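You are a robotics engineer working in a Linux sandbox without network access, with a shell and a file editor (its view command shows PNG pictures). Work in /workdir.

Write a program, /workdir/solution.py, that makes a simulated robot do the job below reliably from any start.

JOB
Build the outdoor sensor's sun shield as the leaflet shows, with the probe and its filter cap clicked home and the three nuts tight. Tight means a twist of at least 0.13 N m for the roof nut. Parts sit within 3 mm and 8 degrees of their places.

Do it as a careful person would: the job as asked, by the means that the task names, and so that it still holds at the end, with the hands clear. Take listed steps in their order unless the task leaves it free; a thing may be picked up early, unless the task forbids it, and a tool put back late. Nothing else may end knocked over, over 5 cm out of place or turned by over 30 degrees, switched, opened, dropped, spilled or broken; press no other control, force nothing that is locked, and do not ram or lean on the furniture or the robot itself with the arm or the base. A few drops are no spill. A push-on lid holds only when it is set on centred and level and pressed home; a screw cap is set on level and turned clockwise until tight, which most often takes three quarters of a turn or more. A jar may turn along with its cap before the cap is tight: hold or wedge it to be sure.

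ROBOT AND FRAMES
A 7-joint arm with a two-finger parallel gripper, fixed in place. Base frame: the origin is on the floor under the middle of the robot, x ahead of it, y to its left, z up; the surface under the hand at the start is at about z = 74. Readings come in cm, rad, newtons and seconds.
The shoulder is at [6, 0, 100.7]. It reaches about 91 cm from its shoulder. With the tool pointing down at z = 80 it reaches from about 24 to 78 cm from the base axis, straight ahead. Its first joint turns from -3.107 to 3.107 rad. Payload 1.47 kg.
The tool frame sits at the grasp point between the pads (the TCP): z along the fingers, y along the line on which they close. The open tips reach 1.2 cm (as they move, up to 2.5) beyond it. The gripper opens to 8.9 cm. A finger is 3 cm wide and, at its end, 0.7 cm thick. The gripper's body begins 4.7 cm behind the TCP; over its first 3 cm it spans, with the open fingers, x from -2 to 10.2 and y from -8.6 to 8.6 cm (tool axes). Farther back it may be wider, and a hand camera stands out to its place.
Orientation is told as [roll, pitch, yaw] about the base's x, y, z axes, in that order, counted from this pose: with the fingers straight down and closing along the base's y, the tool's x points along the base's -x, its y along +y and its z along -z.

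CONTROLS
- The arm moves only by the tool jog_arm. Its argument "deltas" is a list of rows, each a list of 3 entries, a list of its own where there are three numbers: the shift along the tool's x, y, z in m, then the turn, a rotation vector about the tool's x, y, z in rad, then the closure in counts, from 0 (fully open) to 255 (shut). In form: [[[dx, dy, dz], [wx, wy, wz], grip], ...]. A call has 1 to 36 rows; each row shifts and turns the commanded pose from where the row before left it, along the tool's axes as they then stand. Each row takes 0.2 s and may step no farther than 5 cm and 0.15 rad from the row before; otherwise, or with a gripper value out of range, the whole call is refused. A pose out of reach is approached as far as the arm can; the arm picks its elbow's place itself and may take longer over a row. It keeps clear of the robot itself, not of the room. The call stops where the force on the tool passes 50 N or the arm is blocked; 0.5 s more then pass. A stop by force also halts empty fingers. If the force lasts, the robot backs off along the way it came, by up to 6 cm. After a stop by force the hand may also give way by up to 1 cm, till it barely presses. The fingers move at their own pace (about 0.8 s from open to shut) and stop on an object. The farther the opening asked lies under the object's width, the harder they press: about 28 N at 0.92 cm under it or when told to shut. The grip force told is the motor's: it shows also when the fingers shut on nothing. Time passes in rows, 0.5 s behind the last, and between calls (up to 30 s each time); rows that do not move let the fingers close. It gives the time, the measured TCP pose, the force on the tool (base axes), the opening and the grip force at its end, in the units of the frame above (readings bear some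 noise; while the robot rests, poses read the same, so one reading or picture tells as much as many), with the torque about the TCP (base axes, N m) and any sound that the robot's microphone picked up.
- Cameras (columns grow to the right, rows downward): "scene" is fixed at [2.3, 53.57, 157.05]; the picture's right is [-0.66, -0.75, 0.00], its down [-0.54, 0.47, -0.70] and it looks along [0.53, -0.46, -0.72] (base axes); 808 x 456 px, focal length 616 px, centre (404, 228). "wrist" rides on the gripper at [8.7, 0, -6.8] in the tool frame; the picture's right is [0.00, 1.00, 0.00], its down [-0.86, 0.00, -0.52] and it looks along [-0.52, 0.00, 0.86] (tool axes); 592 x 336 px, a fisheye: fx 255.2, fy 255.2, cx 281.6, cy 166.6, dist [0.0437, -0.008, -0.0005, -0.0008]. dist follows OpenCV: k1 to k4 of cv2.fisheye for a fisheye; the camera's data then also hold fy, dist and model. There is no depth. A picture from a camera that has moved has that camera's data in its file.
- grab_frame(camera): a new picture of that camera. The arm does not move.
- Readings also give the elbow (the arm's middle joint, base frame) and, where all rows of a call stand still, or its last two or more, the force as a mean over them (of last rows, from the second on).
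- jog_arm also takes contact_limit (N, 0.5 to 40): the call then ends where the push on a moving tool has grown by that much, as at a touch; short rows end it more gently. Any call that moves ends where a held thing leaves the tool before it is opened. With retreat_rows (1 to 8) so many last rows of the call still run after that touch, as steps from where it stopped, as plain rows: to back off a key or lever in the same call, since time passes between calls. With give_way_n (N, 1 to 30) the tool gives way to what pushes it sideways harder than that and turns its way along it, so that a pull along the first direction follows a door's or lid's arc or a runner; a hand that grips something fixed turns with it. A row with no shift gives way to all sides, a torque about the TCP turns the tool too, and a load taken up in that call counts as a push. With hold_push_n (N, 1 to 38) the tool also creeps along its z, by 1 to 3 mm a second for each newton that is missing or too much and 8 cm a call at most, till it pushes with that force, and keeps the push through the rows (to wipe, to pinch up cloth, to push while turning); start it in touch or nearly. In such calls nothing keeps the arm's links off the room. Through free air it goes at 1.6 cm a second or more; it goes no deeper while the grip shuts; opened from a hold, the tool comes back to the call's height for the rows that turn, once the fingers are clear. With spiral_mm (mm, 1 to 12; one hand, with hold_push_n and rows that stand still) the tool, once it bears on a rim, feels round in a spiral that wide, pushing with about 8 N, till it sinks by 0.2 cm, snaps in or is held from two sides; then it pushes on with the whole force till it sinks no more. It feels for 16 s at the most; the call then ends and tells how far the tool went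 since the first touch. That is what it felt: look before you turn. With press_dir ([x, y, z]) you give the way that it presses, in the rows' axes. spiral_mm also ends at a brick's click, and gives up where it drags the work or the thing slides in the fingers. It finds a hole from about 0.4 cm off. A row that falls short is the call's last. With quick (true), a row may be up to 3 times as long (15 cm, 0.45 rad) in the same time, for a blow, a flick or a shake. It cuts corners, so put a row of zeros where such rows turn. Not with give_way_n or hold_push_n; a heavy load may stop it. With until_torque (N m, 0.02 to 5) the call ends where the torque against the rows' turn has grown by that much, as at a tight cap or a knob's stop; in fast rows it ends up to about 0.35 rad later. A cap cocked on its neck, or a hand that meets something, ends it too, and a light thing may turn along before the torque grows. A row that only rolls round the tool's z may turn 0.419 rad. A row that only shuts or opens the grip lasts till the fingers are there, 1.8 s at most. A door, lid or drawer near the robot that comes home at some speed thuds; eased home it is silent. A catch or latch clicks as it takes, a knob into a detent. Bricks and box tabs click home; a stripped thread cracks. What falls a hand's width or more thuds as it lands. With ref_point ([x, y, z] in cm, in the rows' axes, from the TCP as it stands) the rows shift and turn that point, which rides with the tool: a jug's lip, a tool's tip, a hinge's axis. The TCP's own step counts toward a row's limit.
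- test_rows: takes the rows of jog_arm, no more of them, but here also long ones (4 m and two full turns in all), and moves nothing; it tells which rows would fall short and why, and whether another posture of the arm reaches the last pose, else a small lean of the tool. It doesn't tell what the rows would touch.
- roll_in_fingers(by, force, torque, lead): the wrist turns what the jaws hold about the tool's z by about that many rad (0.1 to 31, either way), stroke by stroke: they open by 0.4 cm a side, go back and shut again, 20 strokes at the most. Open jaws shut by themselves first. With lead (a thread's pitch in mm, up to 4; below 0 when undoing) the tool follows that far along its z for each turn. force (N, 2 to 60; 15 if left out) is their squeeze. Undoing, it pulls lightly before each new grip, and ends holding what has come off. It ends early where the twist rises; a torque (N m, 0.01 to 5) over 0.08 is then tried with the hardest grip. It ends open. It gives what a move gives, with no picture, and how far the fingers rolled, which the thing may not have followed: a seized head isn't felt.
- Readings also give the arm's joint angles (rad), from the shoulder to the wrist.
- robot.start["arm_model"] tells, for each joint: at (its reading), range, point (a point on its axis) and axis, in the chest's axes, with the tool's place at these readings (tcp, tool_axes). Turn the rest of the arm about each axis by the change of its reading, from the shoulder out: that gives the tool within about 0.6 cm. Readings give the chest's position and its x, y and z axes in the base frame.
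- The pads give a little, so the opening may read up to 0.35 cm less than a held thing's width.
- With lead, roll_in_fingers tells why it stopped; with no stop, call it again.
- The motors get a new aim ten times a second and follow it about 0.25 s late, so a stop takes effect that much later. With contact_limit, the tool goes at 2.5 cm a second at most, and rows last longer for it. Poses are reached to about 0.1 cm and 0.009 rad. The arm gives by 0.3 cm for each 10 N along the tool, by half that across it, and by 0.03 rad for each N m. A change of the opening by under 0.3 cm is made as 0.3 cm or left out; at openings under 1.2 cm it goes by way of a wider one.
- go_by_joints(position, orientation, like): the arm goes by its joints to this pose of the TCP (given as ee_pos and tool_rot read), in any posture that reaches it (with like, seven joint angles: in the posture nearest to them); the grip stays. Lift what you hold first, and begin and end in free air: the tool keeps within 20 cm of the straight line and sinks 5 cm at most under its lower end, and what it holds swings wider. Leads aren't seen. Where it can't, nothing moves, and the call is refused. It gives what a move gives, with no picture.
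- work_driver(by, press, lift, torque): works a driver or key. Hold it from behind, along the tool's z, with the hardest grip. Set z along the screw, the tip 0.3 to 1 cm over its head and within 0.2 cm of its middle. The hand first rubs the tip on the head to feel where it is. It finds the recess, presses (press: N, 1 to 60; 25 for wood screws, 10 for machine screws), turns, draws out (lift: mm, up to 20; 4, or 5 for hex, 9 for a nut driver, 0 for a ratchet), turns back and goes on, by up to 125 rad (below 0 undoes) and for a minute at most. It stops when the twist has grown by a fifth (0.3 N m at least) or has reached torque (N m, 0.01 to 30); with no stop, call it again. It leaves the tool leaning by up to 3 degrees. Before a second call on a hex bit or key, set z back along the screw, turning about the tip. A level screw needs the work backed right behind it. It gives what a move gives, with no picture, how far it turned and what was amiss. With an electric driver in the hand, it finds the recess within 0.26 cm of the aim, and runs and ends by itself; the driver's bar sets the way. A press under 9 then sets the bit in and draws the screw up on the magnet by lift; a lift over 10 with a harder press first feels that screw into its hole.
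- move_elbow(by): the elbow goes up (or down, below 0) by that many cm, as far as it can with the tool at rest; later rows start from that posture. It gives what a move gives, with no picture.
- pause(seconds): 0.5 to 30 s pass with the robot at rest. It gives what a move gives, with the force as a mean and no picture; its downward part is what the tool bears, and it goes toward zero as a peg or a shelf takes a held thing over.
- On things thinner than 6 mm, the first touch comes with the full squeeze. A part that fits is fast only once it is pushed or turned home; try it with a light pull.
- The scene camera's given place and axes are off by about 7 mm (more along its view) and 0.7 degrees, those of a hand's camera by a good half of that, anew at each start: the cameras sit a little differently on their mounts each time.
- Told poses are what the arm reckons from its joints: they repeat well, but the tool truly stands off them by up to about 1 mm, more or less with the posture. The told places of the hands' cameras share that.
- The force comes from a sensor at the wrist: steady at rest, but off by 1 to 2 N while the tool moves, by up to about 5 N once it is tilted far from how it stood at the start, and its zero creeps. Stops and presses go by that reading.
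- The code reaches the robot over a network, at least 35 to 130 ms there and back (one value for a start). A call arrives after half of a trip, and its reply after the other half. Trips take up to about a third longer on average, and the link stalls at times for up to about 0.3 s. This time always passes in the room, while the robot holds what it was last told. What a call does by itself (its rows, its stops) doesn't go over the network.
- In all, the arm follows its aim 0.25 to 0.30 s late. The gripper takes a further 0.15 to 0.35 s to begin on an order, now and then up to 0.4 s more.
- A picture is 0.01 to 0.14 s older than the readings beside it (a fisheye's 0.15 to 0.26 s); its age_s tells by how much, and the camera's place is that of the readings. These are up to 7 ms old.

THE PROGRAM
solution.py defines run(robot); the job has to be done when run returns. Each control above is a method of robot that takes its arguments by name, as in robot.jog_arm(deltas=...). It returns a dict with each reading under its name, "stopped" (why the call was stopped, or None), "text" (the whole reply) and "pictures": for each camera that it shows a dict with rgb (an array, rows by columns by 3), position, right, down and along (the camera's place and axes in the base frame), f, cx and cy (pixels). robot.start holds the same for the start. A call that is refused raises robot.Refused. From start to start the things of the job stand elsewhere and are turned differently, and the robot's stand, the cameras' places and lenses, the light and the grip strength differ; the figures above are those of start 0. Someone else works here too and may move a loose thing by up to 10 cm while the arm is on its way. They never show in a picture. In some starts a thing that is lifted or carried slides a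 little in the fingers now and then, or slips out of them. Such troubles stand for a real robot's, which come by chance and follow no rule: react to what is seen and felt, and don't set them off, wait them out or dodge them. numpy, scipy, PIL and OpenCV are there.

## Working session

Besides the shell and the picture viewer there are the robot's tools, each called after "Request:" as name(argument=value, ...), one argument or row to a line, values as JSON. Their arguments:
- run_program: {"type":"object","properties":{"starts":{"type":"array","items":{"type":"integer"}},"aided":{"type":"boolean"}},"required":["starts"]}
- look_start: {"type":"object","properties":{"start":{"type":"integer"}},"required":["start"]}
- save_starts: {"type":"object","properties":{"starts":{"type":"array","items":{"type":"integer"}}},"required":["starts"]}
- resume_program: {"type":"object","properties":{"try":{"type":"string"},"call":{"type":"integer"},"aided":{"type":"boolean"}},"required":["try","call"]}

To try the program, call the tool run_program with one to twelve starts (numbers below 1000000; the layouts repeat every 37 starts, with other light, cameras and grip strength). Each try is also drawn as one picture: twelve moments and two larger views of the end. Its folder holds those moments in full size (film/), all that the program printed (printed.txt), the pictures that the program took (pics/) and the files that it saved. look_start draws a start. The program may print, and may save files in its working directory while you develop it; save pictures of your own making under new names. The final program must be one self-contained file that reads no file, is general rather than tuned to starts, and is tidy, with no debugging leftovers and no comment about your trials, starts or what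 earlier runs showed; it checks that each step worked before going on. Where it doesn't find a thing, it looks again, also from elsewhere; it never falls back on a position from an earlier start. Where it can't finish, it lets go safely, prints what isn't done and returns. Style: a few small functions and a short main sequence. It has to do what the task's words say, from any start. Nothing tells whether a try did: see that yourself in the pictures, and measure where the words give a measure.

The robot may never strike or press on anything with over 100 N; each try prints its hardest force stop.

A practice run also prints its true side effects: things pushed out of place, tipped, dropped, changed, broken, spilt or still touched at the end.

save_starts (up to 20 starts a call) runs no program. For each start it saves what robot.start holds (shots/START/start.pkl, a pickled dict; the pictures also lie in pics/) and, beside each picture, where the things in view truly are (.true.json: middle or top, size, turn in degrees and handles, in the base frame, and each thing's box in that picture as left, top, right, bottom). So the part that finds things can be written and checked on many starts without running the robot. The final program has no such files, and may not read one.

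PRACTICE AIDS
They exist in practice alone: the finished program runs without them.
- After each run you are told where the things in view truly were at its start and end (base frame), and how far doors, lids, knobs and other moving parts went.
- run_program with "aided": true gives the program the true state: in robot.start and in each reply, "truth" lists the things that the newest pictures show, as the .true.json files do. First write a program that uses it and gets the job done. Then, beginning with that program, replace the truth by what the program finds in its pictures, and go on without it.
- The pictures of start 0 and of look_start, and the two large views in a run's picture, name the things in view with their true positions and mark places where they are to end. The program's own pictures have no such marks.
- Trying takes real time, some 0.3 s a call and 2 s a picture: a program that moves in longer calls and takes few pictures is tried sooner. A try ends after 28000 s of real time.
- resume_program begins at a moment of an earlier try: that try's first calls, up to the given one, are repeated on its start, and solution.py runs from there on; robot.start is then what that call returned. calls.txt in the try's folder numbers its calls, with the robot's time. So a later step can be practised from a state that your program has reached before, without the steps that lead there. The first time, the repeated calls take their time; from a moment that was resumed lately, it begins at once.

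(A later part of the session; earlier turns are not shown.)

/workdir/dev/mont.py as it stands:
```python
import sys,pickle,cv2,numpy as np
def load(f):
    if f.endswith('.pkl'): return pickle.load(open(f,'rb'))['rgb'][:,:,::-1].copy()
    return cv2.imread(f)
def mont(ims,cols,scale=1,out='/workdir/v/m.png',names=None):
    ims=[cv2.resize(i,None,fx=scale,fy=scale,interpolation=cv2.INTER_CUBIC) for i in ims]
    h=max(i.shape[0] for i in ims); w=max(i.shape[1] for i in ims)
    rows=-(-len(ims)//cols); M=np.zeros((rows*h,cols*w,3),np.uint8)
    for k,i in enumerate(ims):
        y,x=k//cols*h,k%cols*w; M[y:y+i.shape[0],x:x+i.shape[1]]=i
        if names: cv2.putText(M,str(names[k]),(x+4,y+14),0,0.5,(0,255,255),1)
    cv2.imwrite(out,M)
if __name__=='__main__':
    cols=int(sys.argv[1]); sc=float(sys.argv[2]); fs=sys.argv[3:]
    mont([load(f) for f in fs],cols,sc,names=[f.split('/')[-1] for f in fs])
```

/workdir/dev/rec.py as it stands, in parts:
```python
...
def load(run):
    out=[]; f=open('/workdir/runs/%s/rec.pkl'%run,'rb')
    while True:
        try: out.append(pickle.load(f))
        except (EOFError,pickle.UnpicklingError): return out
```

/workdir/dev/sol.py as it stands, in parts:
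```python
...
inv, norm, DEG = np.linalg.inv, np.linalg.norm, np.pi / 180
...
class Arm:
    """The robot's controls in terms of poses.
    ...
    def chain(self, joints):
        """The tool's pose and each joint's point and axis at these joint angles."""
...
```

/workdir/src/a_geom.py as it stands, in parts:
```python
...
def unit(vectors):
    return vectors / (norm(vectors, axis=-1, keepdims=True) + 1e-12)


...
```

```bash
cd /workdir
cut -c1-210 runs/017_start1/log.txt | sed -n '/== step 13/,$p' | head -120
```

```text
== step 13 nut cpu 57
#649 go_ travel<view_of<find<hover t950 000352 [54.28, -14.07, 95.29] F [0.3, -0.5, -0.1] w 2.16  
#650 jog travel<view_of<find t952 000358 [54.23, -14.06, 92.31] F [0.5, -0.5, 0.1] w 2.16  
#651 pic view_of<find<hover<pick
#652 jog travel<view_of t954 000404 [54.23, -14.02, 95.32] F [0.1, -0.7, -0.1] w 2.16  
#653 go_ travel<view_of<find<hover t956 000412 [45.85, -11.85, 86.29] F [1.1, -1.6, 0.3] w 2.16  
#654 jog travel<view_of<find t958 000418 [45.88, -11.87, 83.31] F [1.0, -1.5, 0.4] w 2.16  
#655 pic view_of<find<hover<pick
   > refit nut [ 54.06 -14.02  76.1 ] 0.68 0.94
   > grasp 0.97 0 False 270.0
#656 jog grip<hover t960 000429 [45.87, -11.87, 83.31] F [1.1, -1.5, 0.4] w 3.56  
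#657 jog travel<hover t962 000434 [45.86, -11.87, 86.25] F [0.9, -1.6, 0.3] w 3.56  
#658 go_ travel<hover<pick<build t964 000443 [54.09, -14.52, 85.41] F [0.0, -0.6, -0.7] w 3.56  
#659 jog travel<hover<pick t966 000449 [54.06, -14.55, 82.34] F [0.2, -0.5, -0.4] w 3.56  
#660 pic hover<pick<build<run
   > refit nut [ 54.12 -13.88  76.1 ] 0.49 0.95
   > grasp 0.98 0 False 270.0
#661 jog pick<build<run t969 000502 [54.1, -14.41, 79.74] F [0.1, -0.5, -0.5] w 3.56  
#662 jog creep<pick<build t970 000506 [54.14, -14.39, 79.41] F [0.0, -0.5, -0.4] w 3.56  
#663 jog creep<pick<build t971 000511 [54.15, -14.38, 79.11] F [0.0, -0.5, -0.5] w 3.56  
#664 jog creep<pick<build t972 000514 [54.13, -14.38, 78.91] F [-0.1, -0.3, -0.6] w 3.56  
#665 jog grip<pick t973 000521 [54.1, -14.43, 78.91] F [-0.1, -0.5, -0.5] w 2.0  
#666 jog pick<build t974 000530 [54.06, -14.41, 80.43] F [-0.2, -0.5, -0.9] w 2.0  
#667 jog pick<build t976 000536 [54.02, -14.45, 82.91] F [0.1, -0.5, -0.8] w 2.0  
#668 pic pick<build<run<<module>
   > held False 0.45 [-0.11 -0.06  0.01] 0.01 0.43 [ 0.03 -0.04  0.07] 1.16
#669 jog travel<approach t978 000551 [54.04, -14.42, 92.87] F [-0.2, -0.3, -0.8] w 2.0  
#670 go_ travel<approach<fit_part<build t980 000603 [59.6, -4.01, 105.93] F [0.1, -0.1, -0.7] w 2.0  
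#671 jog travel<approach<fit_part t985 000628 [59.6, -4.03, 95.87] F [0.3, -0.1, -0.4] w 2.0  
   > place 0.66 -2.56
#672 pic sight<approach<fit_part<build
   > held False 0.65 [-0.08  0.1   0.01] 0.01 0.61 [0.13 0.09 0.11] 1.53
   > foot 0.56 [55.75 -3.97 75.01] [-0.01 -0.08 -0.03] [-0.01 -0.1   2.04]
#673 jog creep<thread_on<fit_part t986 000637 [59.64, -3.96, 95.56] F [0.0, 0.0, -0.3] w 2.0  
#674 jog creep<thread_on<fit_part t987 000642 [59.63, -4.14, 95.2] F [0.1, 0.0, -0.2] w 2.0  
#675 jog creep<thread_on<fit_part t988 000649 [59.63, -3.99, 95.06] F [0.4, 0.1, 0.0] w 2.0  
#676 jog creep<thread_on<fit_part t989 000657 [59.71, -4.13, 94.91] F [0.2, -0.1, -0.2] w 2.0  
#677 jog creep<thread_on<fit_part t990 000711 [59.58, -4.0, 95.07] F [0.1, 0.1, -0.4] w 2.0  
#678 jog thread_on<fit_part t991 000752 [59.5, -4.06, 94.55] F [-1.8, -1.3, -0.6] w 2.0 stopped in row 6: the force on the tool changed by as much as was aske 
   > feel False [-0.14 -0.   -0.15] [-1.9 -1.4 -0.2]
#679 jog has_caught<thread_on<fit_part t993 000906 [59.46, -4.25, 94.56] F [-0.2, 2.0, -0.9] w 2.0  
#680 jog has_caught t994 001022 [59.46, -4.26, 94.57] F [0.3, 3.0, -1.4] w 2.0 stopped in row 4: the force on the tool changed by as much as was aske 
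#681 jog has_caught t996 001136 [59.46, -4.26, 94.57] F [-0.1, 2.9, -1.3] w 2.0 stopped in row 4: the force on the tool changed by as much as was aske 
#682 jog grip<let_go t997 001204 [59.48, -4.39, 94.55] F [0.1, 0.0, -0.5] w 2.53  
#683 jog tighten<fit_part<build t999 001211 [58.91, -3.96, 94.62] F [0.1, -0.7, -0.3] w 2.53  
#684 rol tighten<fit_part<build<run<<module> t1050 003105 [59.15, -4.11, 94.45] F [0.2, -0.8, 0.0] w 3.12  {'fingers rolled': '13.998', 'strokes': '6'}
   > roll time: 1050.0
ee_pos: [59.15, -4.11, 94.45]
tool_rot: [0.019, 0.004, 1.188]
ft_force: [0.2, -0.8, 0.0]
mean force: [0.11, -0.75, 0.0]
moment: [0.11, 0.03, -0.02]
width: 3.12
grip_force: 0.0
joint angles: [0.117, 0.248, -0.216, 1.798, 0.061, 1.122, 1.833]
elbow: [18.19, 0.28, 127.79]
chest position: [-0.02, 0.01, 100.71]
chest axes: [[1.0, 0.0, 0.0], [0.0, 1.0, 0.0], [0.0, 0.0, 1.0]]
fingers rolled: 13.998
strokes: 6
#685 rol tighten<fit_part<build<run<<module> t1110 004303 [59.19, -4.06, 94.25] F [0.1, -0.8, 0.0] w 3.12  {'fingers rolled': '13.998', 'strokes': '6'}
   > roll time: 1109.8
ee_pos: [59.19, -4.06, 94.25]
tool_rot: [0.0, -0.019, 2.89]
ft_force: [0.1, -0.8, 0.0]
mean force: [-0.35, -1.07, 0.17]
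moment: [0.13, 0.01, -0.02]
width: 3.12
grip_force: 0.0
joint angles: [-0.026, 0.246, -0.056, 1.799, 0.019, 1.115, 0.161]
elbow: [18.2, -0.59, 127.81]
chest position: [-0.02, 0.01, 100.71]
chest axes: [[1.0, 0.0, 0.0], [0.0, 1.0, 0.0], [0.0, 0.0, 1.0]]
fingers rolled: 13.998
strokes: 6
#686 rol tighten<fit_part<build<run<<module> t1147 005259 [59.16, -4.15, 94.11] F [0.1, -0.8, 0.2] w 3.08 the twist at the wrist rose to the torque asked for {'fingers rolled': '8.011', 'strokes': '5'}
   > roll time: 1147.1
ee_pos: [59.16, -4.15, 94.11]
tool_rot: [0.023, -0.003, 1.45]
ft_force: [0.1, -0.8, 0.2]
mean force: [0.14, -0.87, 0.18]
moment: [0.11, 0.01, -0.02]
width: 3.08
grip_force: 0.1
joint angles: [0.099, 0.253, -0.199, 1.799, 0.059, 1.117, 1.573]
elbow: [18.41, 0.19, 127.79]
chest position: [-0.02, 0.01, 100.71]
chest axes: [[1.0, 0.0, 0.0], [0.0, 1.0, 0.0], [0.0, 0.0, 1.0]]
fingers rolled: 8.011
strokes: 5
stopped: the twist at the wrist rose to the torque asked for
#687 jog is_seated<fit_part t1150 005313 [59.19, -4.09, 100.14] F [0.2, -0.9, 0.1] w 2.55  
#688 pic is_seated<fit_part<build<run
   > foot 0.62 [55.77 -3.89 75.03] [0.03 0.08 0.01] [-0.02  0.13 -1.19]
   > placed nut 0.8 [ 0.04 -0.01  0.01]
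   T [('d foot', [55.9, -4.0, 82.9], 0), ('of nut', [59.1, -4.1, 91.3], 0)]
#689 jog run<<module> t1151 005321 [59.18, -4.08, 100.1] F [0.1, -0.9, 0.2] w 2.55  
== step 14 nut cpu 62
#690 go_ travel<view_of<find<hover t1154 005334 [59.19, -14.05, 92.34] F [0.1, -0.9, 0.3] w 2.55  
#691 pic view_of<find<hover<pick
#692 jog travel<view_of t1156 005343 [59.27, -14.04, 95.28] F [0.1, -1.0, 0.0] w 2.55  
#693 go_ travel<view_of<find<hover t1158 005356 [50.94, -16.5, 93.28] F [0.6, -1.9, -0.3] w 2.55  
#694 jog travel<view_of<find t1163 005416 [51.0, -16.42, 83.24] F [0.3, -1.9, -0.3] w 2.55  
#695 pic view_of<find<hover<pick
   > refit nut [ 59.1  -14.    76.11] 0.64 0.88
   > grasp 0.73 0 False -60.0
#696 jog grip<hover t1166 005430 [51.0, -16.43, 83.26] F [0.4, -1.8, -0.2] w 3.56  
#697 jog travel<hover t1168 005441 [50.95, -16.4, 93.24] F [0.5, -1.7, -0.4] w 3.56  
#698 go_ travel<hover<pick<build t1171 005458 [59.4, -14.47, 92.44] F [-0.2, -1.1, 0.1] w 3.56  
#699 jog travel<hover<pick t1176 005520 [59.36, -14.5, 82.37] F [-0.3, -0.7, -0.3] w 3.56  
#700 pic hover<pick<build<run
   > refit nut [ 59.02 -13.86  76.11] 0.56 0.96
   > grasp 0.75 0 False -60.0
#701 jog pick<build<run t1179 005537 [59.23, -14.29, 79.8] F [0.0, -0.8, -0.3] w 3.56  
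#702 jog creep<pick<build t1180 005542 [59.31, -14.29, 79.42] F [0.0, -0.6, -0.2] w 3.56  
#703 jog creep<pick<build t1181 005547 [59.34, -14.34, 79.14] F [-0.1, -0.6, -0.2] w 3.56  
#704 jog creep<pick<build t1182 005551 [59.23, -14.3, 78.93] F [-0.1, -0.7, -0.3] w 3.56  
#705 jog creep<pick<build t1183 005555 [59.36, -14.34, 78.85] F [-0.3, -0.7, -0.3] w 3.56  
#706 jog creep<pick<build t1184 005559 [59.21, -14.32, 78.91] F [-0.1, -0.7, -0.3] w 3.56  
#707 jog grip<pick t1185 005607 [59.22, -14.31, 78.9] F [-0.6, -0.8, 0.1] w 2.05  
```

```bash
cd /workdir; for s in 1 27; do echo "#### $s"; cut -c1-200 runs/017_start$s/log.txt | sed -n '/== step 0/,/== step 1/p' | head -75; done
```

```text
#### 1
== step 0 probe cpu 13
#18 go_ travel<view_of<find<hover t44 225454 [63.83, -13.56, 92.23] F [-0.3, 0.2, -0.1] w 8.89  
#19 jog travel<view_of<find t46 225459 [63.72, -13.6, 89.19] F [-0.2, 0.2, 0.1] w 8.89  
#20 pic view_of<find<hover<pick
#21 go_ travel<view_of<find<hover t50 225512 [66.86, -12.59, 89.22] F [-0.3, 0.0, -0.1] w 8.89  
#22 pic view_of<find<hover<pick
   > refit probe [ 65.6  -13.98  78.32] 0.58 0.53
   > grasp 0.53 0 False 0.0
#23 jog grip<hover t52 225522 [66.84, -12.61, 89.22] F [-0.3, 0.1, -0.1] w 2.97  
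#24 go_ travel<hover<pick<build t55 225532 [63.58, -13.92, 86.34] F [1.0, -0.7, -0.3] w 2.97  
#25 jog travel<hover<pick t57 225537 [63.64, -14.0, 83.35] F [1.0, -0.6, -0.2] w 2.97  
#26 pic hover<pick<build<run
   > refit probe [ 65.55 -13.97  78.32] 0.47 0.5
   > grasp 0.53 0 False 0.0
#27 jog pick<build<run t59 225544 [63.6, -14.02, 80.84] F [1.0, -0.9, -0.3] w 2.97  
#28 jog creep<pick<build t60 225547 [63.61, -13.91, 80.3] F [1.0, -0.8, -0.3] w 2.97  
#29 jog creep<pick<build t61 225550 [63.52, -13.97, 80.1] F [1.2, -0.6, -0.4] w 2.97  
#30 jog creep<pick<build t62 225552 [63.64, -13.96, 79.81] F [1.0, -0.8, -0.3] w 2.97  
#31 jog creep<pick<build t63 225555 [63.54, -14.01, 79.9] F [1.0, -0.8, -0.5] w 2.97  
#32 jog creep<pick<build t64 225558 [63.57, -13.93, 79.86] F [0.9, -1.0, -0.6] w 2.97  
#33 jog grip<pick t65 225603 [63.59, -13.91, 79.88] F [1.1, -0.8, -0.1] w 1.41  
#34 jog pick<build t67 225610 [63.58, -13.9, 81.29] F [1.0, -0.8, -0.4] w 1.41  
#35 jog pick<build t68 225614 [63.61, -13.98, 83.91] F [1.0, -0.8, -0.4] w 1.41  
#36 pic pick<build<run<<module>
   > held False 0.41 [-0.02 -0.02 -0.  ] 0.0 0.52 [-0.45  0.03 -0.  ] 3.55
#37 jog travel<approach t70 225624 [63.57, -13.96, 93.78] F [1.0, -0.8, -0.3] w 1.41  
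#38 go_ travel<approach<fit_part<build t72 225631 [53.63, -3.92, 99.8] F [1.0, -0.9, -0.3] w 1.41  
#39 jog travel<approach<fit_part t74 225639 [53.65, -3.97, 96.82] F [1.1, -0.7, -0.1] w 1.41  
   > place 2.04 0.05
#40 pic sight<approach<fit_part<build
   > held False 0.46 [0.06 0.01 0.  ] 0.01 0.45 [0.06 0.01 0.12] 0.69
   > foot 0.85 [55.62 -4.02 75.  ] [ 0.02 -0.04 -0.16] [-0.03  0.01 -0.  ]
#41 jog approach<fit_part<build t75 225646 [53.58, -3.97, 96.27] F [1.0, -0.9, -0.2] w 1.41  
#42 jog approach<fit_part<build t80 225709 [53.6, -4.02, 83.86] F [1.0, -0.9, -0.3] w 1.41  
#43 pic sight<approach<fit_part<build
   > held False 0.55 [-0.02  0.01 -0.  ] 0.02 0.62 [-0.23  0.04  0.05] 1.5
   > foot 0.51 [55.6  -4.06 75.02] [-0.02 -0.04  0.03] [-0.08  0.14  0.28]
#44 jog creep<thread_on<fit_part t82 225717 [53.61, -4.04, 83.53] F [1.1, -0.9, -0.4] w 1.41  
#45 jog creep<thread_on<fit_part t83 225722 [53.7, -4.05, 83.14] F [0.9, -0.8, -0.2] w 1.41  
#46 jog creep<thread_on<fit_part t84 225726 [53.58, -4.01, 83.05] F [1.1, -0.8, -0.5] w 1.41  
#47 jog creep<thread_on<fit_part t85 225729 [53.7, -4.14, 82.95] F [1.0, -0.9, -0.4] w 1.41  
#48 jog creep<thread_on<fit_part t86 225733 [53.6, -4.03, 83.05] F [1.0, -0.9, -0.5] w 1.41  
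#49 jog thread_on<fit_part t88 225746 [53.61, -4.08, 82.43] F [0.8, -1.0, 2.3] w 1.41 stopped in row 9: the force on the tool changed by as much as was aske 
   > feel False [-0.03 -0.01 -0.26] [-0.2 -0.1  2.8]
#50 jog press<click_home t89 225752 [53.6, -4.08, 82.38] F [-0.1, -1.0, 5.4] w 1.41  
#51 jog press<click_home t91 225758 [53.59, -4.07, 82.19] F [-0.6, -0.8, 7.9] w 1.41  
#52 jog press<click_home t92 225805 [53.6, -4.07, 82.16] F [-1.2, -0.7, 10.2] w 1.41  
#53 jog press<click_home t93 225811 [53.66, -4.07, 82.09] F [-0.7, -0.7, 12.9] w 1.41  
#54 jog press<click_home t94 225819 [53.82, -4.08, 82.03] F [0.4, -0.6, 15.5] w 1.41  
#55 jog press<click_home t96 225825 [53.9, -4.08, 81.95] F [1.1, -0.5, 18.1] w 1.41  
#56 jog press<click_home t97 225830 [53.98, -4.09, 81.88] F [0.3, -0.6, 21.5] w 1.41  
#57 jog press<click_home t98 225837 [54.0, -4.07, 81.77] F [1.2, -0.6, 23.8] w 1.41  
#58 jog ease<press t100 225843 [54.03, -4.08, 81.78] F [5.2, -0.9, 10.8] w 1.41  
#59 jog ease<press t100 225848 [53.91, -4.08, 81.86] F [4.7, -1.0, 6.1] w 1.41  
#60 jog ease<press t101 225852 [53.87, -4.09, 81.89] F [4.2, -1.1, 4.5] w 1.41  
#61 jog ease<press t102 225857 [53.86, -4.09, 81.9] F [4.1, -1.1, 2.9] w 1.41  
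   > pressed 0 [ 0.22 -0.02  0.21]
#62 jog grip<let_go t104 225906 [53.86, -4.09, 81.92] F [1.2, -0.8, -0.3] w 1.96  
#63 jog click_home<fit_part t107 225916 [53.65, -4.07, 85.96] F [1.2, -0.9, -0.5] w 1.96  
#64 jog creep<click_home<fit_part t108 225919 [53.99, -4.1, 85.98] F [1.1, -0.7, -0.3] w 1.96  
#65 jog creep<click_home<fit_part t109 225922 [54.07, -3.99, 85.63] F [1.3, -0.7, -0.2] w 1.96  
#66 jog creep<click_home<fit_part t110 225924 [53.99, -4.16, 85.36] F [1.0, -0.8, -0.2] w 1.96  
#67 jog creep<click_home<fit_part t111 225927 [54.0, -4.08, 85.48] F [1.1, -0.9, -0.2] w 1.96  
#68 jog grip<click_home t112 225932 [54.02, -3.99, 85.48] F [1.2, -1.0, -0.2] w 0.0  
#69 jog press<click_home t114 225937 [54.01, -3.97, 85.24] F [1.1, -0.8, -0.2] w 0.0  
#70 jog press<click_home t115 225942 [54.0, -3.99, 85.04] F [1.0, -0.8, -0.1] w 0.0  
#71 jog press<click_home t116 225948 [53.97, -3.97, 84.8] F [1.0, -0.9, -0.1] w 0.0  
#72 jog press<click_home t117 225954 [54.05, -3.97, 84.49] F [1.0, -1.0, 0.1] w 0.0  
#73 jog press<click_home t119 230001 [54.03, -4.07, 84.35] F [0.8, -1.0, 0.4] w 0.0  
#74 jog press<click_home t120 230008 [53.99, -4.07, 83.97] F [0.7, -1.0, -0.1] w 0.0  
   > ledge 0 [-0.02  0.   -1.47] 0.0
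#75 jog grip<click_home t121 230013 [53.98, -4.07, 84.02] F [1.2, -0.7, -0.1] w 1.87  
#76 jog click_home<fit_part t123 230019 [54.02, -4.08, 86.16] F [1.1, -0.9, -0.5] w 1.87  
#77 jog creep<click_home<fit_part t124 230021 [54.01, -4.05, 85.94] F [1.2, -0.7, -0.1] w 1.87  
#78 jog creep<click_home<fit_part t125 230026 [54.01, -4.07, 85.63] F [1.0, -0.8, -0.3] w 1.87  
#### 27
== step 0 probe cpu 12
#18 go_ travel<view_of<find<hover t41 225520 [70.38, -24.25, 92.16] F [-0.2, -0.1, 0.1] w 8.88  
#19 jog travel<view_of<find t43 225525 [70.34, -24.23, 89.23] F [-0.1, 0.1, 0.3] w 8.88  
#20 pic view_of<find<hover<pick
#21 go_ travel<view_of<find<hover t46 225536 [65.67, -30.45, 85.43] F [0.4, -0.2, -0.1] w 8.88  
#22 pic view_of<find<hover<pick
   > refit probe [ 71.97 -24.88  78.3 ] 0.52 0.51
   > grasp 0.54 0 False 0.0
#23 jog grip<hover t49 225546 [65.68, -30.43, 85.42] F [0.3, -0.1, 0.0] w 2.97  
#24 jog travel<hover t50 225549 [65.66, -30.38, 88.44] F [0.5, 0.0, 0.0] w 2.97  
#25 go_ travel<hover<pick<build t53 225558 [70.03, -24.83, 86.27] F [0.7, -0.1, -0.1] w 2.97  
#26 jog travel<hover<pick t55 225602 [70.01, -24.89, 83.3] F [0.7, -0.1, 0.2] w 2.97  
#27 pic hover<pick<build<run
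   > refit probe [ 71.98 -24.91  78.29] 0.44 0.43
   > grasp 0.54 0 False 0.0
#28 jog pick<build<run t57 225610 [70.04, -24.94, 80.76] F [0.5, -0.3, 0.2] w 2.97  
#29 jog creep<pick<build t58 225612 [70.07, -24.88, 80.29] F [0.4, -0.5, 0.3] w 2.97  
#30 jog creep<pick<build t58 225615 [69.97, -24.84, 80.06] F [0.5, -0.1, 0.2] w 2.97  
#31 jog creep<pick<build t59 225617 [70.07, -24.96, 79.84] F [0.7, 0.1, 0.2] w 2.97  
#32 jog creep<pick<build t60 225619 [69.97, -24.92, 79.89] F [0.5, 0.0, -0.2] w 2.97  
#33 jog creep<pick<build t61 225622 [69.97, -24.92, 79.88] F [0.4, -0.1, -0.1] w 2.97  
#34 jog grip<pick t62 225626 [70.02, -24.9, 79.86] F [0.5, -0.2, 0.0] w 1.4  
#35 jog pick<build t64 225632 [70.0, -24.82, 81.3] F [0.5, -0.3, 0.0] w 1.4  
#36 jog pick<build t65 225636 [69.99, -24.81, 83.79] F [0.3, -0.3, -0.1] w 1.4  
#37 pic pick<build<run<<module>
   > held False 0.48 [ 0.03  0.06 -0.  ] 0.03 0.4 [-0.25  0.03 -0.65] 5.24
#38 go_by_joints REFUSED it found no way there; nothing moved {'position': [59.98245438107222, -14.964004393839842, 102.65301575263457], 'orientation': [-0.0007058297352522391, 1.0424637861571653, 3.1
#39 jog travel<approach t68 225652 [70.03, -24.82, 93.82] F [0.5, -0.2, 0.3] w 1.4  
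#40 go_by_joints REFUSED it found no way there; nothing moved {'position': [62.91758247479701, -13.162072081659304, 99.64967257625749], 'orientation': [0.0009994975895841751, 1.0441704965884613, 1.046
   !! probe: it cannot be brought to its place; looking again
#41 go_by_joints REFUSED it found no way there; nothing moved {'position': [61.4763525040367, -26.035238403979527, 90.01175647453903], 'orientation': [0.0, -0.5272312899172051, -2.617993877991494], 'l
#42 go_by_joints REFUSED it found no way there; nothing moved {'position': [64.52197426322147, -0.7131678580147901, 95.01175647453903], 'orientation': [-7.129940470567319e-17, -0.5272312899172051, 1.9
Traceback (most recent call last):
  File "/workdir/dev/main.py", line 25, in run
    job.build(*step)
    ~~~~~~~~~^^^^^^^
  File "/workdir/dev/sol.py", line 1241, in build
    self.put_down()
    ~~~~~~~~~~~~~^^
  File "/workdir/dev/sol.py", line 1087, in put_down
    raise GiveUp(f'there is no place to put the {held.kind} down')
sol.GiveUp: there is no place to put the probe down
```

```bash
cd /workdir; cut -c1-200 runs/017_start1/log.txt | sed -n '/== step 0/,/== step 1/p' | sed -n '76,220p' | grep -v 'creep<\|travel<' ; grep -h -c REFUSED runs/017*/log.txt
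```

```text
#82 jog grip<click_home t129 230038 [53.98, -4.13, 85.39] F [1.3, -0.9, -0.2] w 0.0  
#83 jog press<click_home t130 230041 [54.03, -4.13, 85.14] F [1.2, -0.8, -0.4] w 0.0  
#84 jog press<click_home t131 230046 [54.01, -4.13, 84.91] F [1.1, -0.8, -0.2] w 0.0  
#85 jog press<click_home t132 230051 [54.01, -4.13, 84.71] F [1.2, -0.9, -0.2] w 0.0  
#86 jog press<click_home t134 230056 [54.04, -4.15, 84.47] F [1.2, -0.8, 0.0] w 0.0  
#87 jog press<click_home t135 230101 [53.99, -4.15, 84.15] F [1.2, -0.8, -0.1] w 0.0  
#88 jog press<click_home t136 230105 [54.06, -4.17, 83.95] F [1.1, -0.8, -0.1] w 0.0  
   > ledge 0 [ 0.05 -0.1  -1.49] 0.0
#89 jog grip<click_home t138 230109 [54.05, -4.17, 83.94] F [1.1, -0.8, -0.1] w 1.87  
#90 jog is_seated<fit_part t140 230118 [54.04, -4.11, 89.92] F [1.2, -0.9, -0.3] w 1.87  
#91 pic is_seated<fit_part<build<run
   > foot 0.76 [55.6  -4.02 74.97] [ 0.    0.04 -0.05] [ 0.13 -0.2  -0.43]
   > placed probe 0.22 [ 0.02  0.02 -0.68]
   !! probe: it is not in its place; looking again
#94 pic view_of<overview<take_stock<build
#96 pic view_of<overview<take_stock<build
#98 pic view_of<overview<take_stock<build
#100 pic view_of<overview<take_stock<build
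#102 pic view_of<overview<take_stock<build
#104 pic view_of<find<hover<pick
#107 pic view_of<find<hover<pick
   > refit probe [65.73 -3.76 75.69] 0.5 0.73
   > grasp 7.29 2 False -10.77
#108 jog grip<hover t175 230317 [66.96, -1.61, 86.62] F [0.0, 0.1, 0.1] w 7.83  
#112 pic hover<pick<build<run
   > refit probe [65.65 -3.85 75.69] 0.4 0.64
   > grasp 7.32 2 False -10.58
#113 jog pick<build<run t187 230350 [65.67, -3.89, 78.11] F [0.0, 0.0, 0.1] w 7.83  
#119 jog grip<pick t194 230412 [65.58, -3.84, 77.23] F [0.2, 0.0, 0.0] w 6.2  
#120 jog pick<build t195 230418 [65.57, -3.84, 78.74] F [0.0, 0.0, -0.3] w 6.2  
#121 jog pick<build t196 230422 [65.58, -3.84, 81.18] F [0.0, 0.0, -0.3] w 6.2  
#122 pic pick<build<run<<module>
   > held False 0.49 [-0.    0.02  0.  ] 0.03 0.49 [0.01 0.03 0.  ] 0.15
#126 jog put_down<build<run t209 230518 [65.6, 6.24, 78.02] F [0.2, 0.0, 0.0] w 6.2  
#127 jog put_down<build t211 230523 [65.51, 6.23, 77.52] F [0.1, 0.1, 0.1] w 6.2  
#128 jog grip<put_down t212 230529 [65.61, 6.23, 77.54] F [0.1, 0.0, 0.0] w 7.37  
#129 jog put_down<build t213 230533 [65.56, 6.24, 80.57] F [0.2, 0.1, -0.2] w 7.37  
#131 pic view_of<find<hover<pick
#133 pic view_of<find<hover<pick
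   > refit probe [65.3   5.86 75.71] 0.39 0.7
   > grasp 0.55 0 False -29.9
#134 jog grip<hover t223 230611 [66.3, 7.94, 86.61] F [0.1, 0.0, -0.1] w 2.99  
#136 pic hover<pick<build<run
   > refit probe [65.11  5.86 75.71] 0.52 0.99
   > grasp 0.54 0 False -28.49
#137 jog pick<build<run t228 230638 [66.05, 5.38, 78.95] F [0.0, 1.3, -0.9] w 2.99  
#143 jog grip<pick t234 230707 [66.05, 5.38, 78.13] F [0.3, 1.4, -0.7] w 1.41  
#144 jog pick<build t235 230715 [66.03, 5.37, 79.61] F [0.0, 1.3, -0.9] w 1.41  
#145 jog pick<build t236 230723 [66.01, 5.35, 82.19] F [0.0, 1.3, -1.0] w 1.41  
#146 pic pick<build<run<<module>
   > held False 0.44 [-0.03  0.   -0.  ] 0.04 0.45 [-0.04  0.01 -0.06] 0.42
#147 go_by_joints REFUSED it found no way there; nothing moved {'position': [53.198063564984885, -3.9651619306538275, 99.1266564062905], 'orientation': [-0.00040187706095151654, 1.0519513195723689, 3.
#149 go_by_joints REFUSED it found no way there; nothing moved {'position': [56.780556592902116, -1.8942439854444664, 102.13212808837368], 'orientation': [0.00036093688234883903, 1.0496613086377207, 1
   > place 1.48 119.84
#152 pic sight<approach<fit_part<build
   > held False 0.57 [0.01 0.   0.  ] 0.04 0.59 [-0.02  0.01  0.14] 0.16
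   > foot 0.89 [55.63 -3.99 75.01] [ 0.03 -0.03  0.03] [-0.05  0.06 -0.  ]
#153 jog approach<fit_part<build t248 230839 [56.85, -6.04, 95.77] F [-0.1, 2.5, -2.6] w 1.41  
#154 jog approach<fit_part<build t254 230913 [56.86, -6.04, 83.33] F [-0.1, 2.3, -2.4] w 1.41  
#155 pic sight<approach<fit_part<build
   > held False 0.5 [0.06 0.03 0.  ] 0.03 0.5 [0.04 0.03 0.05] 0.06
   > foot 0.73 [55.64 -4.02 74.99] [ 0.02 -0.03 -0.02] [0.23 0.07 0.35]
#161 jog thread_on<fit_part t261 231004 [56.93, -6.17, 81.77] F [-0.9, 2.6, -0.5] w 1.41 stopped in row 9: the force on the tool changed by as much as was aske 
   > feel False [ 0.02 -0.02 -0.36] [-0.8  0.1  2.1]
#162 jog press<click_home t263 231014 [56.93, -6.17, 81.67] F [-2.0, 2.3, 3.3] w 1.41  
#163 jog press<click_home t264 231022 [56.94, -6.18, 81.59] F [-2.3, 2.3, 5.4] w 1.41  
#164 jog press<click_home t265 231032 [56.96, -6.18, 81.45] F [-2.8, 2.3, 7.7] w 1.41  
#165 jog press<click_home t266 231040 [56.95, -6.18, 81.38] F [-3.9, 2.0, 11.7] w 1.41  
#166 jog press<click_home t268 231048 [57.02, -6.22, 81.32] F [-4.1, 1.7, 14.4] w 1.41  
#167 jog press<click_home t269 231057 [57.02, -6.21, 80.92] F [-2.6, 1.4, 10.9] w 1.41  {'heard': 'snap'}
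#168 jog ease<press t270 231103 [57.02, -6.2, 80.92] F [-1.7, 2.7, 2.3] w 1.41  
#169 jog ease<press t271 231110 [57.02, -6.18, 80.93] F [-1.7, 2.7, 2.4] w 1.41  
#170 jog ease<press t272 231116 [57.02, -6.17, 80.93] F [-1.6, 2.7, 0.3] w 1.41  
   > pressed 1 [ 0.11 -0.02 -0.2 ]
#171 jog grip<let_go t274 231123 [57.02, -6.17, 80.94] F [-0.1, 2.2, -2.4] w 2.0  
#172 jog is_seated<fit_part t276 231134 [56.98, -6.12, 86.97] F [-0.1, 2.3, -2.5] w 2.0  
#173 pic is_seated<fit_part<build<run
   > foot 0.75 [55.65 -4.02 75.03] [ 0.01 -0.01  0.05] [-0.06  0.03 -0.16]
   > placed probe 0.66 [ 0.02  0.04 -0.45]
   T [('d foot', [55.7, -4.1, 82.9], 0), (' probe', [55.8, -4.2, 80.1], 3)]
#174 jog run<<module> t278 231141 [56.98, -6.12, 86.91] F [-0.1, 2.3, -2.6] w 2.0  
== step 1 cap cpu 27
0
3
3
5
10
3
4
1
0
2
3
5
```

```bash
cd /workdir; cat > dev/t15.py <<'E'
from h import *
for run in sorted(glob.glob('/workdir/runs/017*')):
    run=run.split('/')[-1]; R=load(run); last=None; r=types.SimpleNamespace(start=R[0][2]); arm=Arm(r)
    for n,(a,k,o) in enumerate(R):
        if a=='go_by_joints':
            j0=np.array(last['joint angles']); j1=np.array(k['like']); P=np.array([arm.chain(j)[0][:3,3] for j in np.linspace(j0,j1,30)])
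            d=unit(P[-1]-P[0]); off=norm(np.cross(P-P[0],d),axis=-1).max(); sink=min(P[0,2],P[-1,2])-P[:,2].min()
            if isinstance(o,str): print(run[9:],n,'REF',j0.round(1),j1.round(1),'off %.0f sink %.0f'%(off,sink),o[:30])
            elif np.abs(np.array(o['joint angles'])-j1).max()>.5: print(run[9:],n,'dif',j0.round(1),j1.round(1),np.round(o['joint angles'],1),'off %.0f sink %.0f'%(off,sink))
        if not isinstance(o,str) and 'ee_pos' in o: last=o
E
python3 dev/t15.py
```

```text
1 147 REF [-0.   1.1  0.1  0.7  0.2  1.8  0.5] [-0.2 -0.2 -0.1  2.8 -0.4 -0.5  0.2] off 13 sink 0 it found no way there; nothing
1 149 REF [-0.   1.1  0.1  0.6  0.2  1.9  0.5] [ 0.4  0.7 -0.1  1.1 -0.7  2.1  2.3] off 2 sink 0 it found no way there; nothing
1 221 REF [ 0.2  0.5 -0.1  1.8 -0.6  0.8 -1.5] [-0.2 -0.2 -0.1  2.8 -0.5 -0.5  0.3] off 1 sink 0 it found no way there; nothing
15 38 REF [-0.8  0.4  0.2  2.2 -0.9 -0.6  0.4] [ 1.1 -0.4 -1.3  2.8  0.1 -0.5 -0.5] off 12 sink 0 it found no way there; nothing
15 39 REF [-0.8  0.4  0.2  2.2 -0.9 -0.6  0.4] [ 0.3  0.7 -0.1  1.2 -0.7  1.9  2.2] off 6 sink 8 it found no way there; nothing
15 73 REF [ 0.1  1.1 -0.   0.7 -0.2  1.8 -0.4] [-0.4 -0.1 -0.1  2.7 -0.7 -0.6  0.4] off 16 sink 0 it found no way there; nothing
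16 192 REF [-0.4  0.6 -0.1  1.6 -0.5  1.  -1.2] [-1.3  0.   0.   2.4 -1.  -0.5  0.7] off 7 sink 0 it found no way there; nothing
16 194 REF [-0.4  0.5 -0.1  1.5 -0.5  1.1 -1.3] [-0.5  1.2 -0.4  0.4 -0.5  2.1  1.9] off 4 sink 0 it found no way there; nothing
16 229 REF [-0.5  0.9 -0.1  1.2 -0.4  1.3 -1. ] [-1.3  0.   0.   2.4 -1.  -0.5  0.7] off 11 sink 0 it found no way there; nothing
16 231 REF [-0.5  0.8 -0.1  0.9 -0.4  1.7 -1.1] [-0.5  1.2 -0.2  0.5 -0.7  2.1  2. ] off 1 sink 0 it found no way there; nothing
16 267 REF [-0.5  0.9 -0.1  1.2 -0.4  1.4 -0.9] [-1.3  0.   0.1  2.4 -1.1 -0.5  0.8] off 12 sink 0 it found no way there; nothing
17 209 REF [-0.2  1.1  0.1  0.7  0.1  1.8  0.4] [ 1.3 -1.  -1.3  2.6  0.9 -0.7 -1.7] off 36 sink 0 it found no way there; nothing
17 210 REF [-0.2  1.1  0.1  0.7  0.1  1.8  0.4] [ 0.2  0.6 -0.1  1.2 -0.8  1.9  2.1] off 2 sink 0 it found no way there; nothing
17 242 REF [-0.2  1.2  0.1  0.6  0.1  1.9  0.4] [ 1.3 -1.  -1.3  2.6  0.9 -0.7 -1.7] off 38 sink 0 it found no way there; nothing
17 243 REF [-0.2  1.2  0.1  0.6  0.1  1.9  0.4] [ 0.2  0.6 -0.1  1.2 -0.8  1.9  2.1] off 1 sink 0 it found no way there; nothing
17 277 REF [-0.2  1.2  0.1  0.6  0.1  1.9  0.4] [ 1.3 -1.  -1.3  2.6  0.9 -0.7 -1.7] off 38 sink 0 it found no way there; nothing
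17 278 REF [-0.2  1.2  0.1  0.6  0.1  1.9  0.4] [ 0.2  0.6 -0.1  1.2 -0.8  1.9  2.1] off 1 sink 0 it found no way there; nothing
17 311 REF [-0.2  1.2  0.   0.6  0.2  1.8  0.4] [ 1.3 -1.  -1.3  2.6  0.9 -0.6 -1.6] off 36 sink 0 it found no way there; nothing
17 313 REF [-0.2  1.2  0.   0.5  0.2  1.9  0.4] [ 0.2  0.7 -0.1  1.3 -0.8  1.8  2.2] off 2 sink 0 it found no way there; nothing
17 344 REF [-0.2  1.2  0.1  0.6  0.1  1.8  0.4] [ 1.3 -1.  -1.3  2.6  0.9 -0.7 -1.7] off 38 sink 0 it found no way there; nothing
17 346 REF [-0.2  1.3  0.1  0.4  0.1  2.   0.4] [ 0.2  0.7 -0.1  1.3 -0.8  1.8  2.2] off 1 sink 0 it found no way there; nothing
18 37 REF [-0.5  0.5  0.1  2.   1.9  0.6 -2.5] [ 1.2 -0.4 -1.4  2.8  0.1 -0.5 -0.6] off 10 sink 0 it found no way there; nothing
18 39 REF [-0.5  0.4  0.1  2.   1.8  0.6 -2.3] [ 0.3  0.7 -0.1  1.1 -0.8  2.   2.1] off 18 sink 0 it found no way there; nothing
18 74 REF [-0.2  1.  -0.1  1.  -0.3  1.6 -0.7] [ 1.1 -0.4 -1.4  2.8  0.1 -0.5 -0.6] off 15 sink 0 it found no way there; nothing
27 38 REF [-0.9  0.8  0.4  1.9 -0.8 -0.5  0.1] [-0.2 -0.1  0.   2.3  1.8  0.2 -2. ] off 9 sink 0 it found no way there; nothing
27 40 REF [-1.2  0.7  0.7  1.9 -1.  -0.3  0.3] [ 0.2  0.9 -0.2  0.9 -0.7  1.9  2.1] off 9 sink 11 it found no way there; nothing
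27 41 REF [-1.2  0.7  0.7  1.9 -1.  -0.3  0.3] [-0.2  1.  -0.1  0.8 -0.3  1.7 -0.8] off 14 sink 7 it found no way there; nothing
27 42 REF [-1.2  0.7  0.7  1.9 -1.  -0.3  0.3] [-0.7  0.7  1.1  1.5  2.2 -0.9  0.6] off 14 sink 0 it found no way there; nothing
29 155 REF [-0.1  0.8 -0.1  1.3 -0.5  1.2 -1. ] [-0.2 -0.1 -0.   2.6 -0.5 -0.4  0.4] off 5 sink 0 it found no way there; nothing
7 39 REF [-1.5  0.8  1.1  1.9 -0.6 -0.1 -0.3] [-0.4 -0.1  0.   2.2  1.5  0.3 -1.7] off 9 sink 7 it found no way there; nothing
7 41 REF [-1.5  0.8  1.2  1.9 -0.5  0.  -0.3] [ 0.1  0.9 -0.2  0.8 -0.8  2.   1.9] off 18 sink 18 it found no way there; nothing
8 38 REF [-0.8  0.5  0.2  2.2 -0.8 -0.6  0.3] [ 0.7 -0.5 -0.9  2.7  0.4 -0.3 -0.8] off 9 sink 0 it found no way there; nothing
8 40 REF [-0.9  0.5  0.3  2.2 -0.9 -0.6  0.4] [ 0.2  0.7 -0.1  1.3 -0.7  1.9  2.2] off 6 sink 7 it found no way there; nothing
8 155 REF [-0.1  1.1 -0.   0.8  0.2  1.7  0.4] [ 1.3 -0.8 -1.3  2.7  0.7 -0.6 -1.2] off 26 sink 0 it found no way there; nothing
9 36 REF [-0.8  0.4  0.2  2.2 -0.9 -0.6  0.4] [ 1.1 -0.4 -1.4  2.8  0.1 -0.5 -0.6] off 12 sink 0 it found no way there; nothing
9 37 REF [-0.8  0.4  0.2  2.2 -0.9 -0.6  0.4] [ 0.3  0.7 -0.1  1.2 -0.7  1.9  2.2] off 7 sink 8 it found no way there; nothing
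9 109 REF [-0.4  1.3  0.2  0.6  0.6  1.8 -2.2] [ 1.4 -0.7 -1.4  2.7  0.5 -0.7 -1. ] off 25 sink 0 it found no way there; nothing
9 111 REF [-0.4  1.2  0.3  0.6  0.7  1.9 -2.1] [ 0.3  0.7 -0.2  1.  -0.8  2.1  2. ] off 7 sink 3 it found no way there; nothing
9 112 REF [-0.4  1.2  0.3  0.6  0.7  1.9 -2.1] [ 0.1  1.3 -0.   0.5 -0.2  1.8 -0.4] off 1 sink 0 it found no way there; nothing
9 517 dif [-0.6  1.  -0.   1.   0.   0.9 -0.1] [-0.8  0.6  0.1  1.7  0.3  0.8 -1.4] [-0.6  1.  -0.   1.   0.   0.9 -0.1] off 1 sink 0
```

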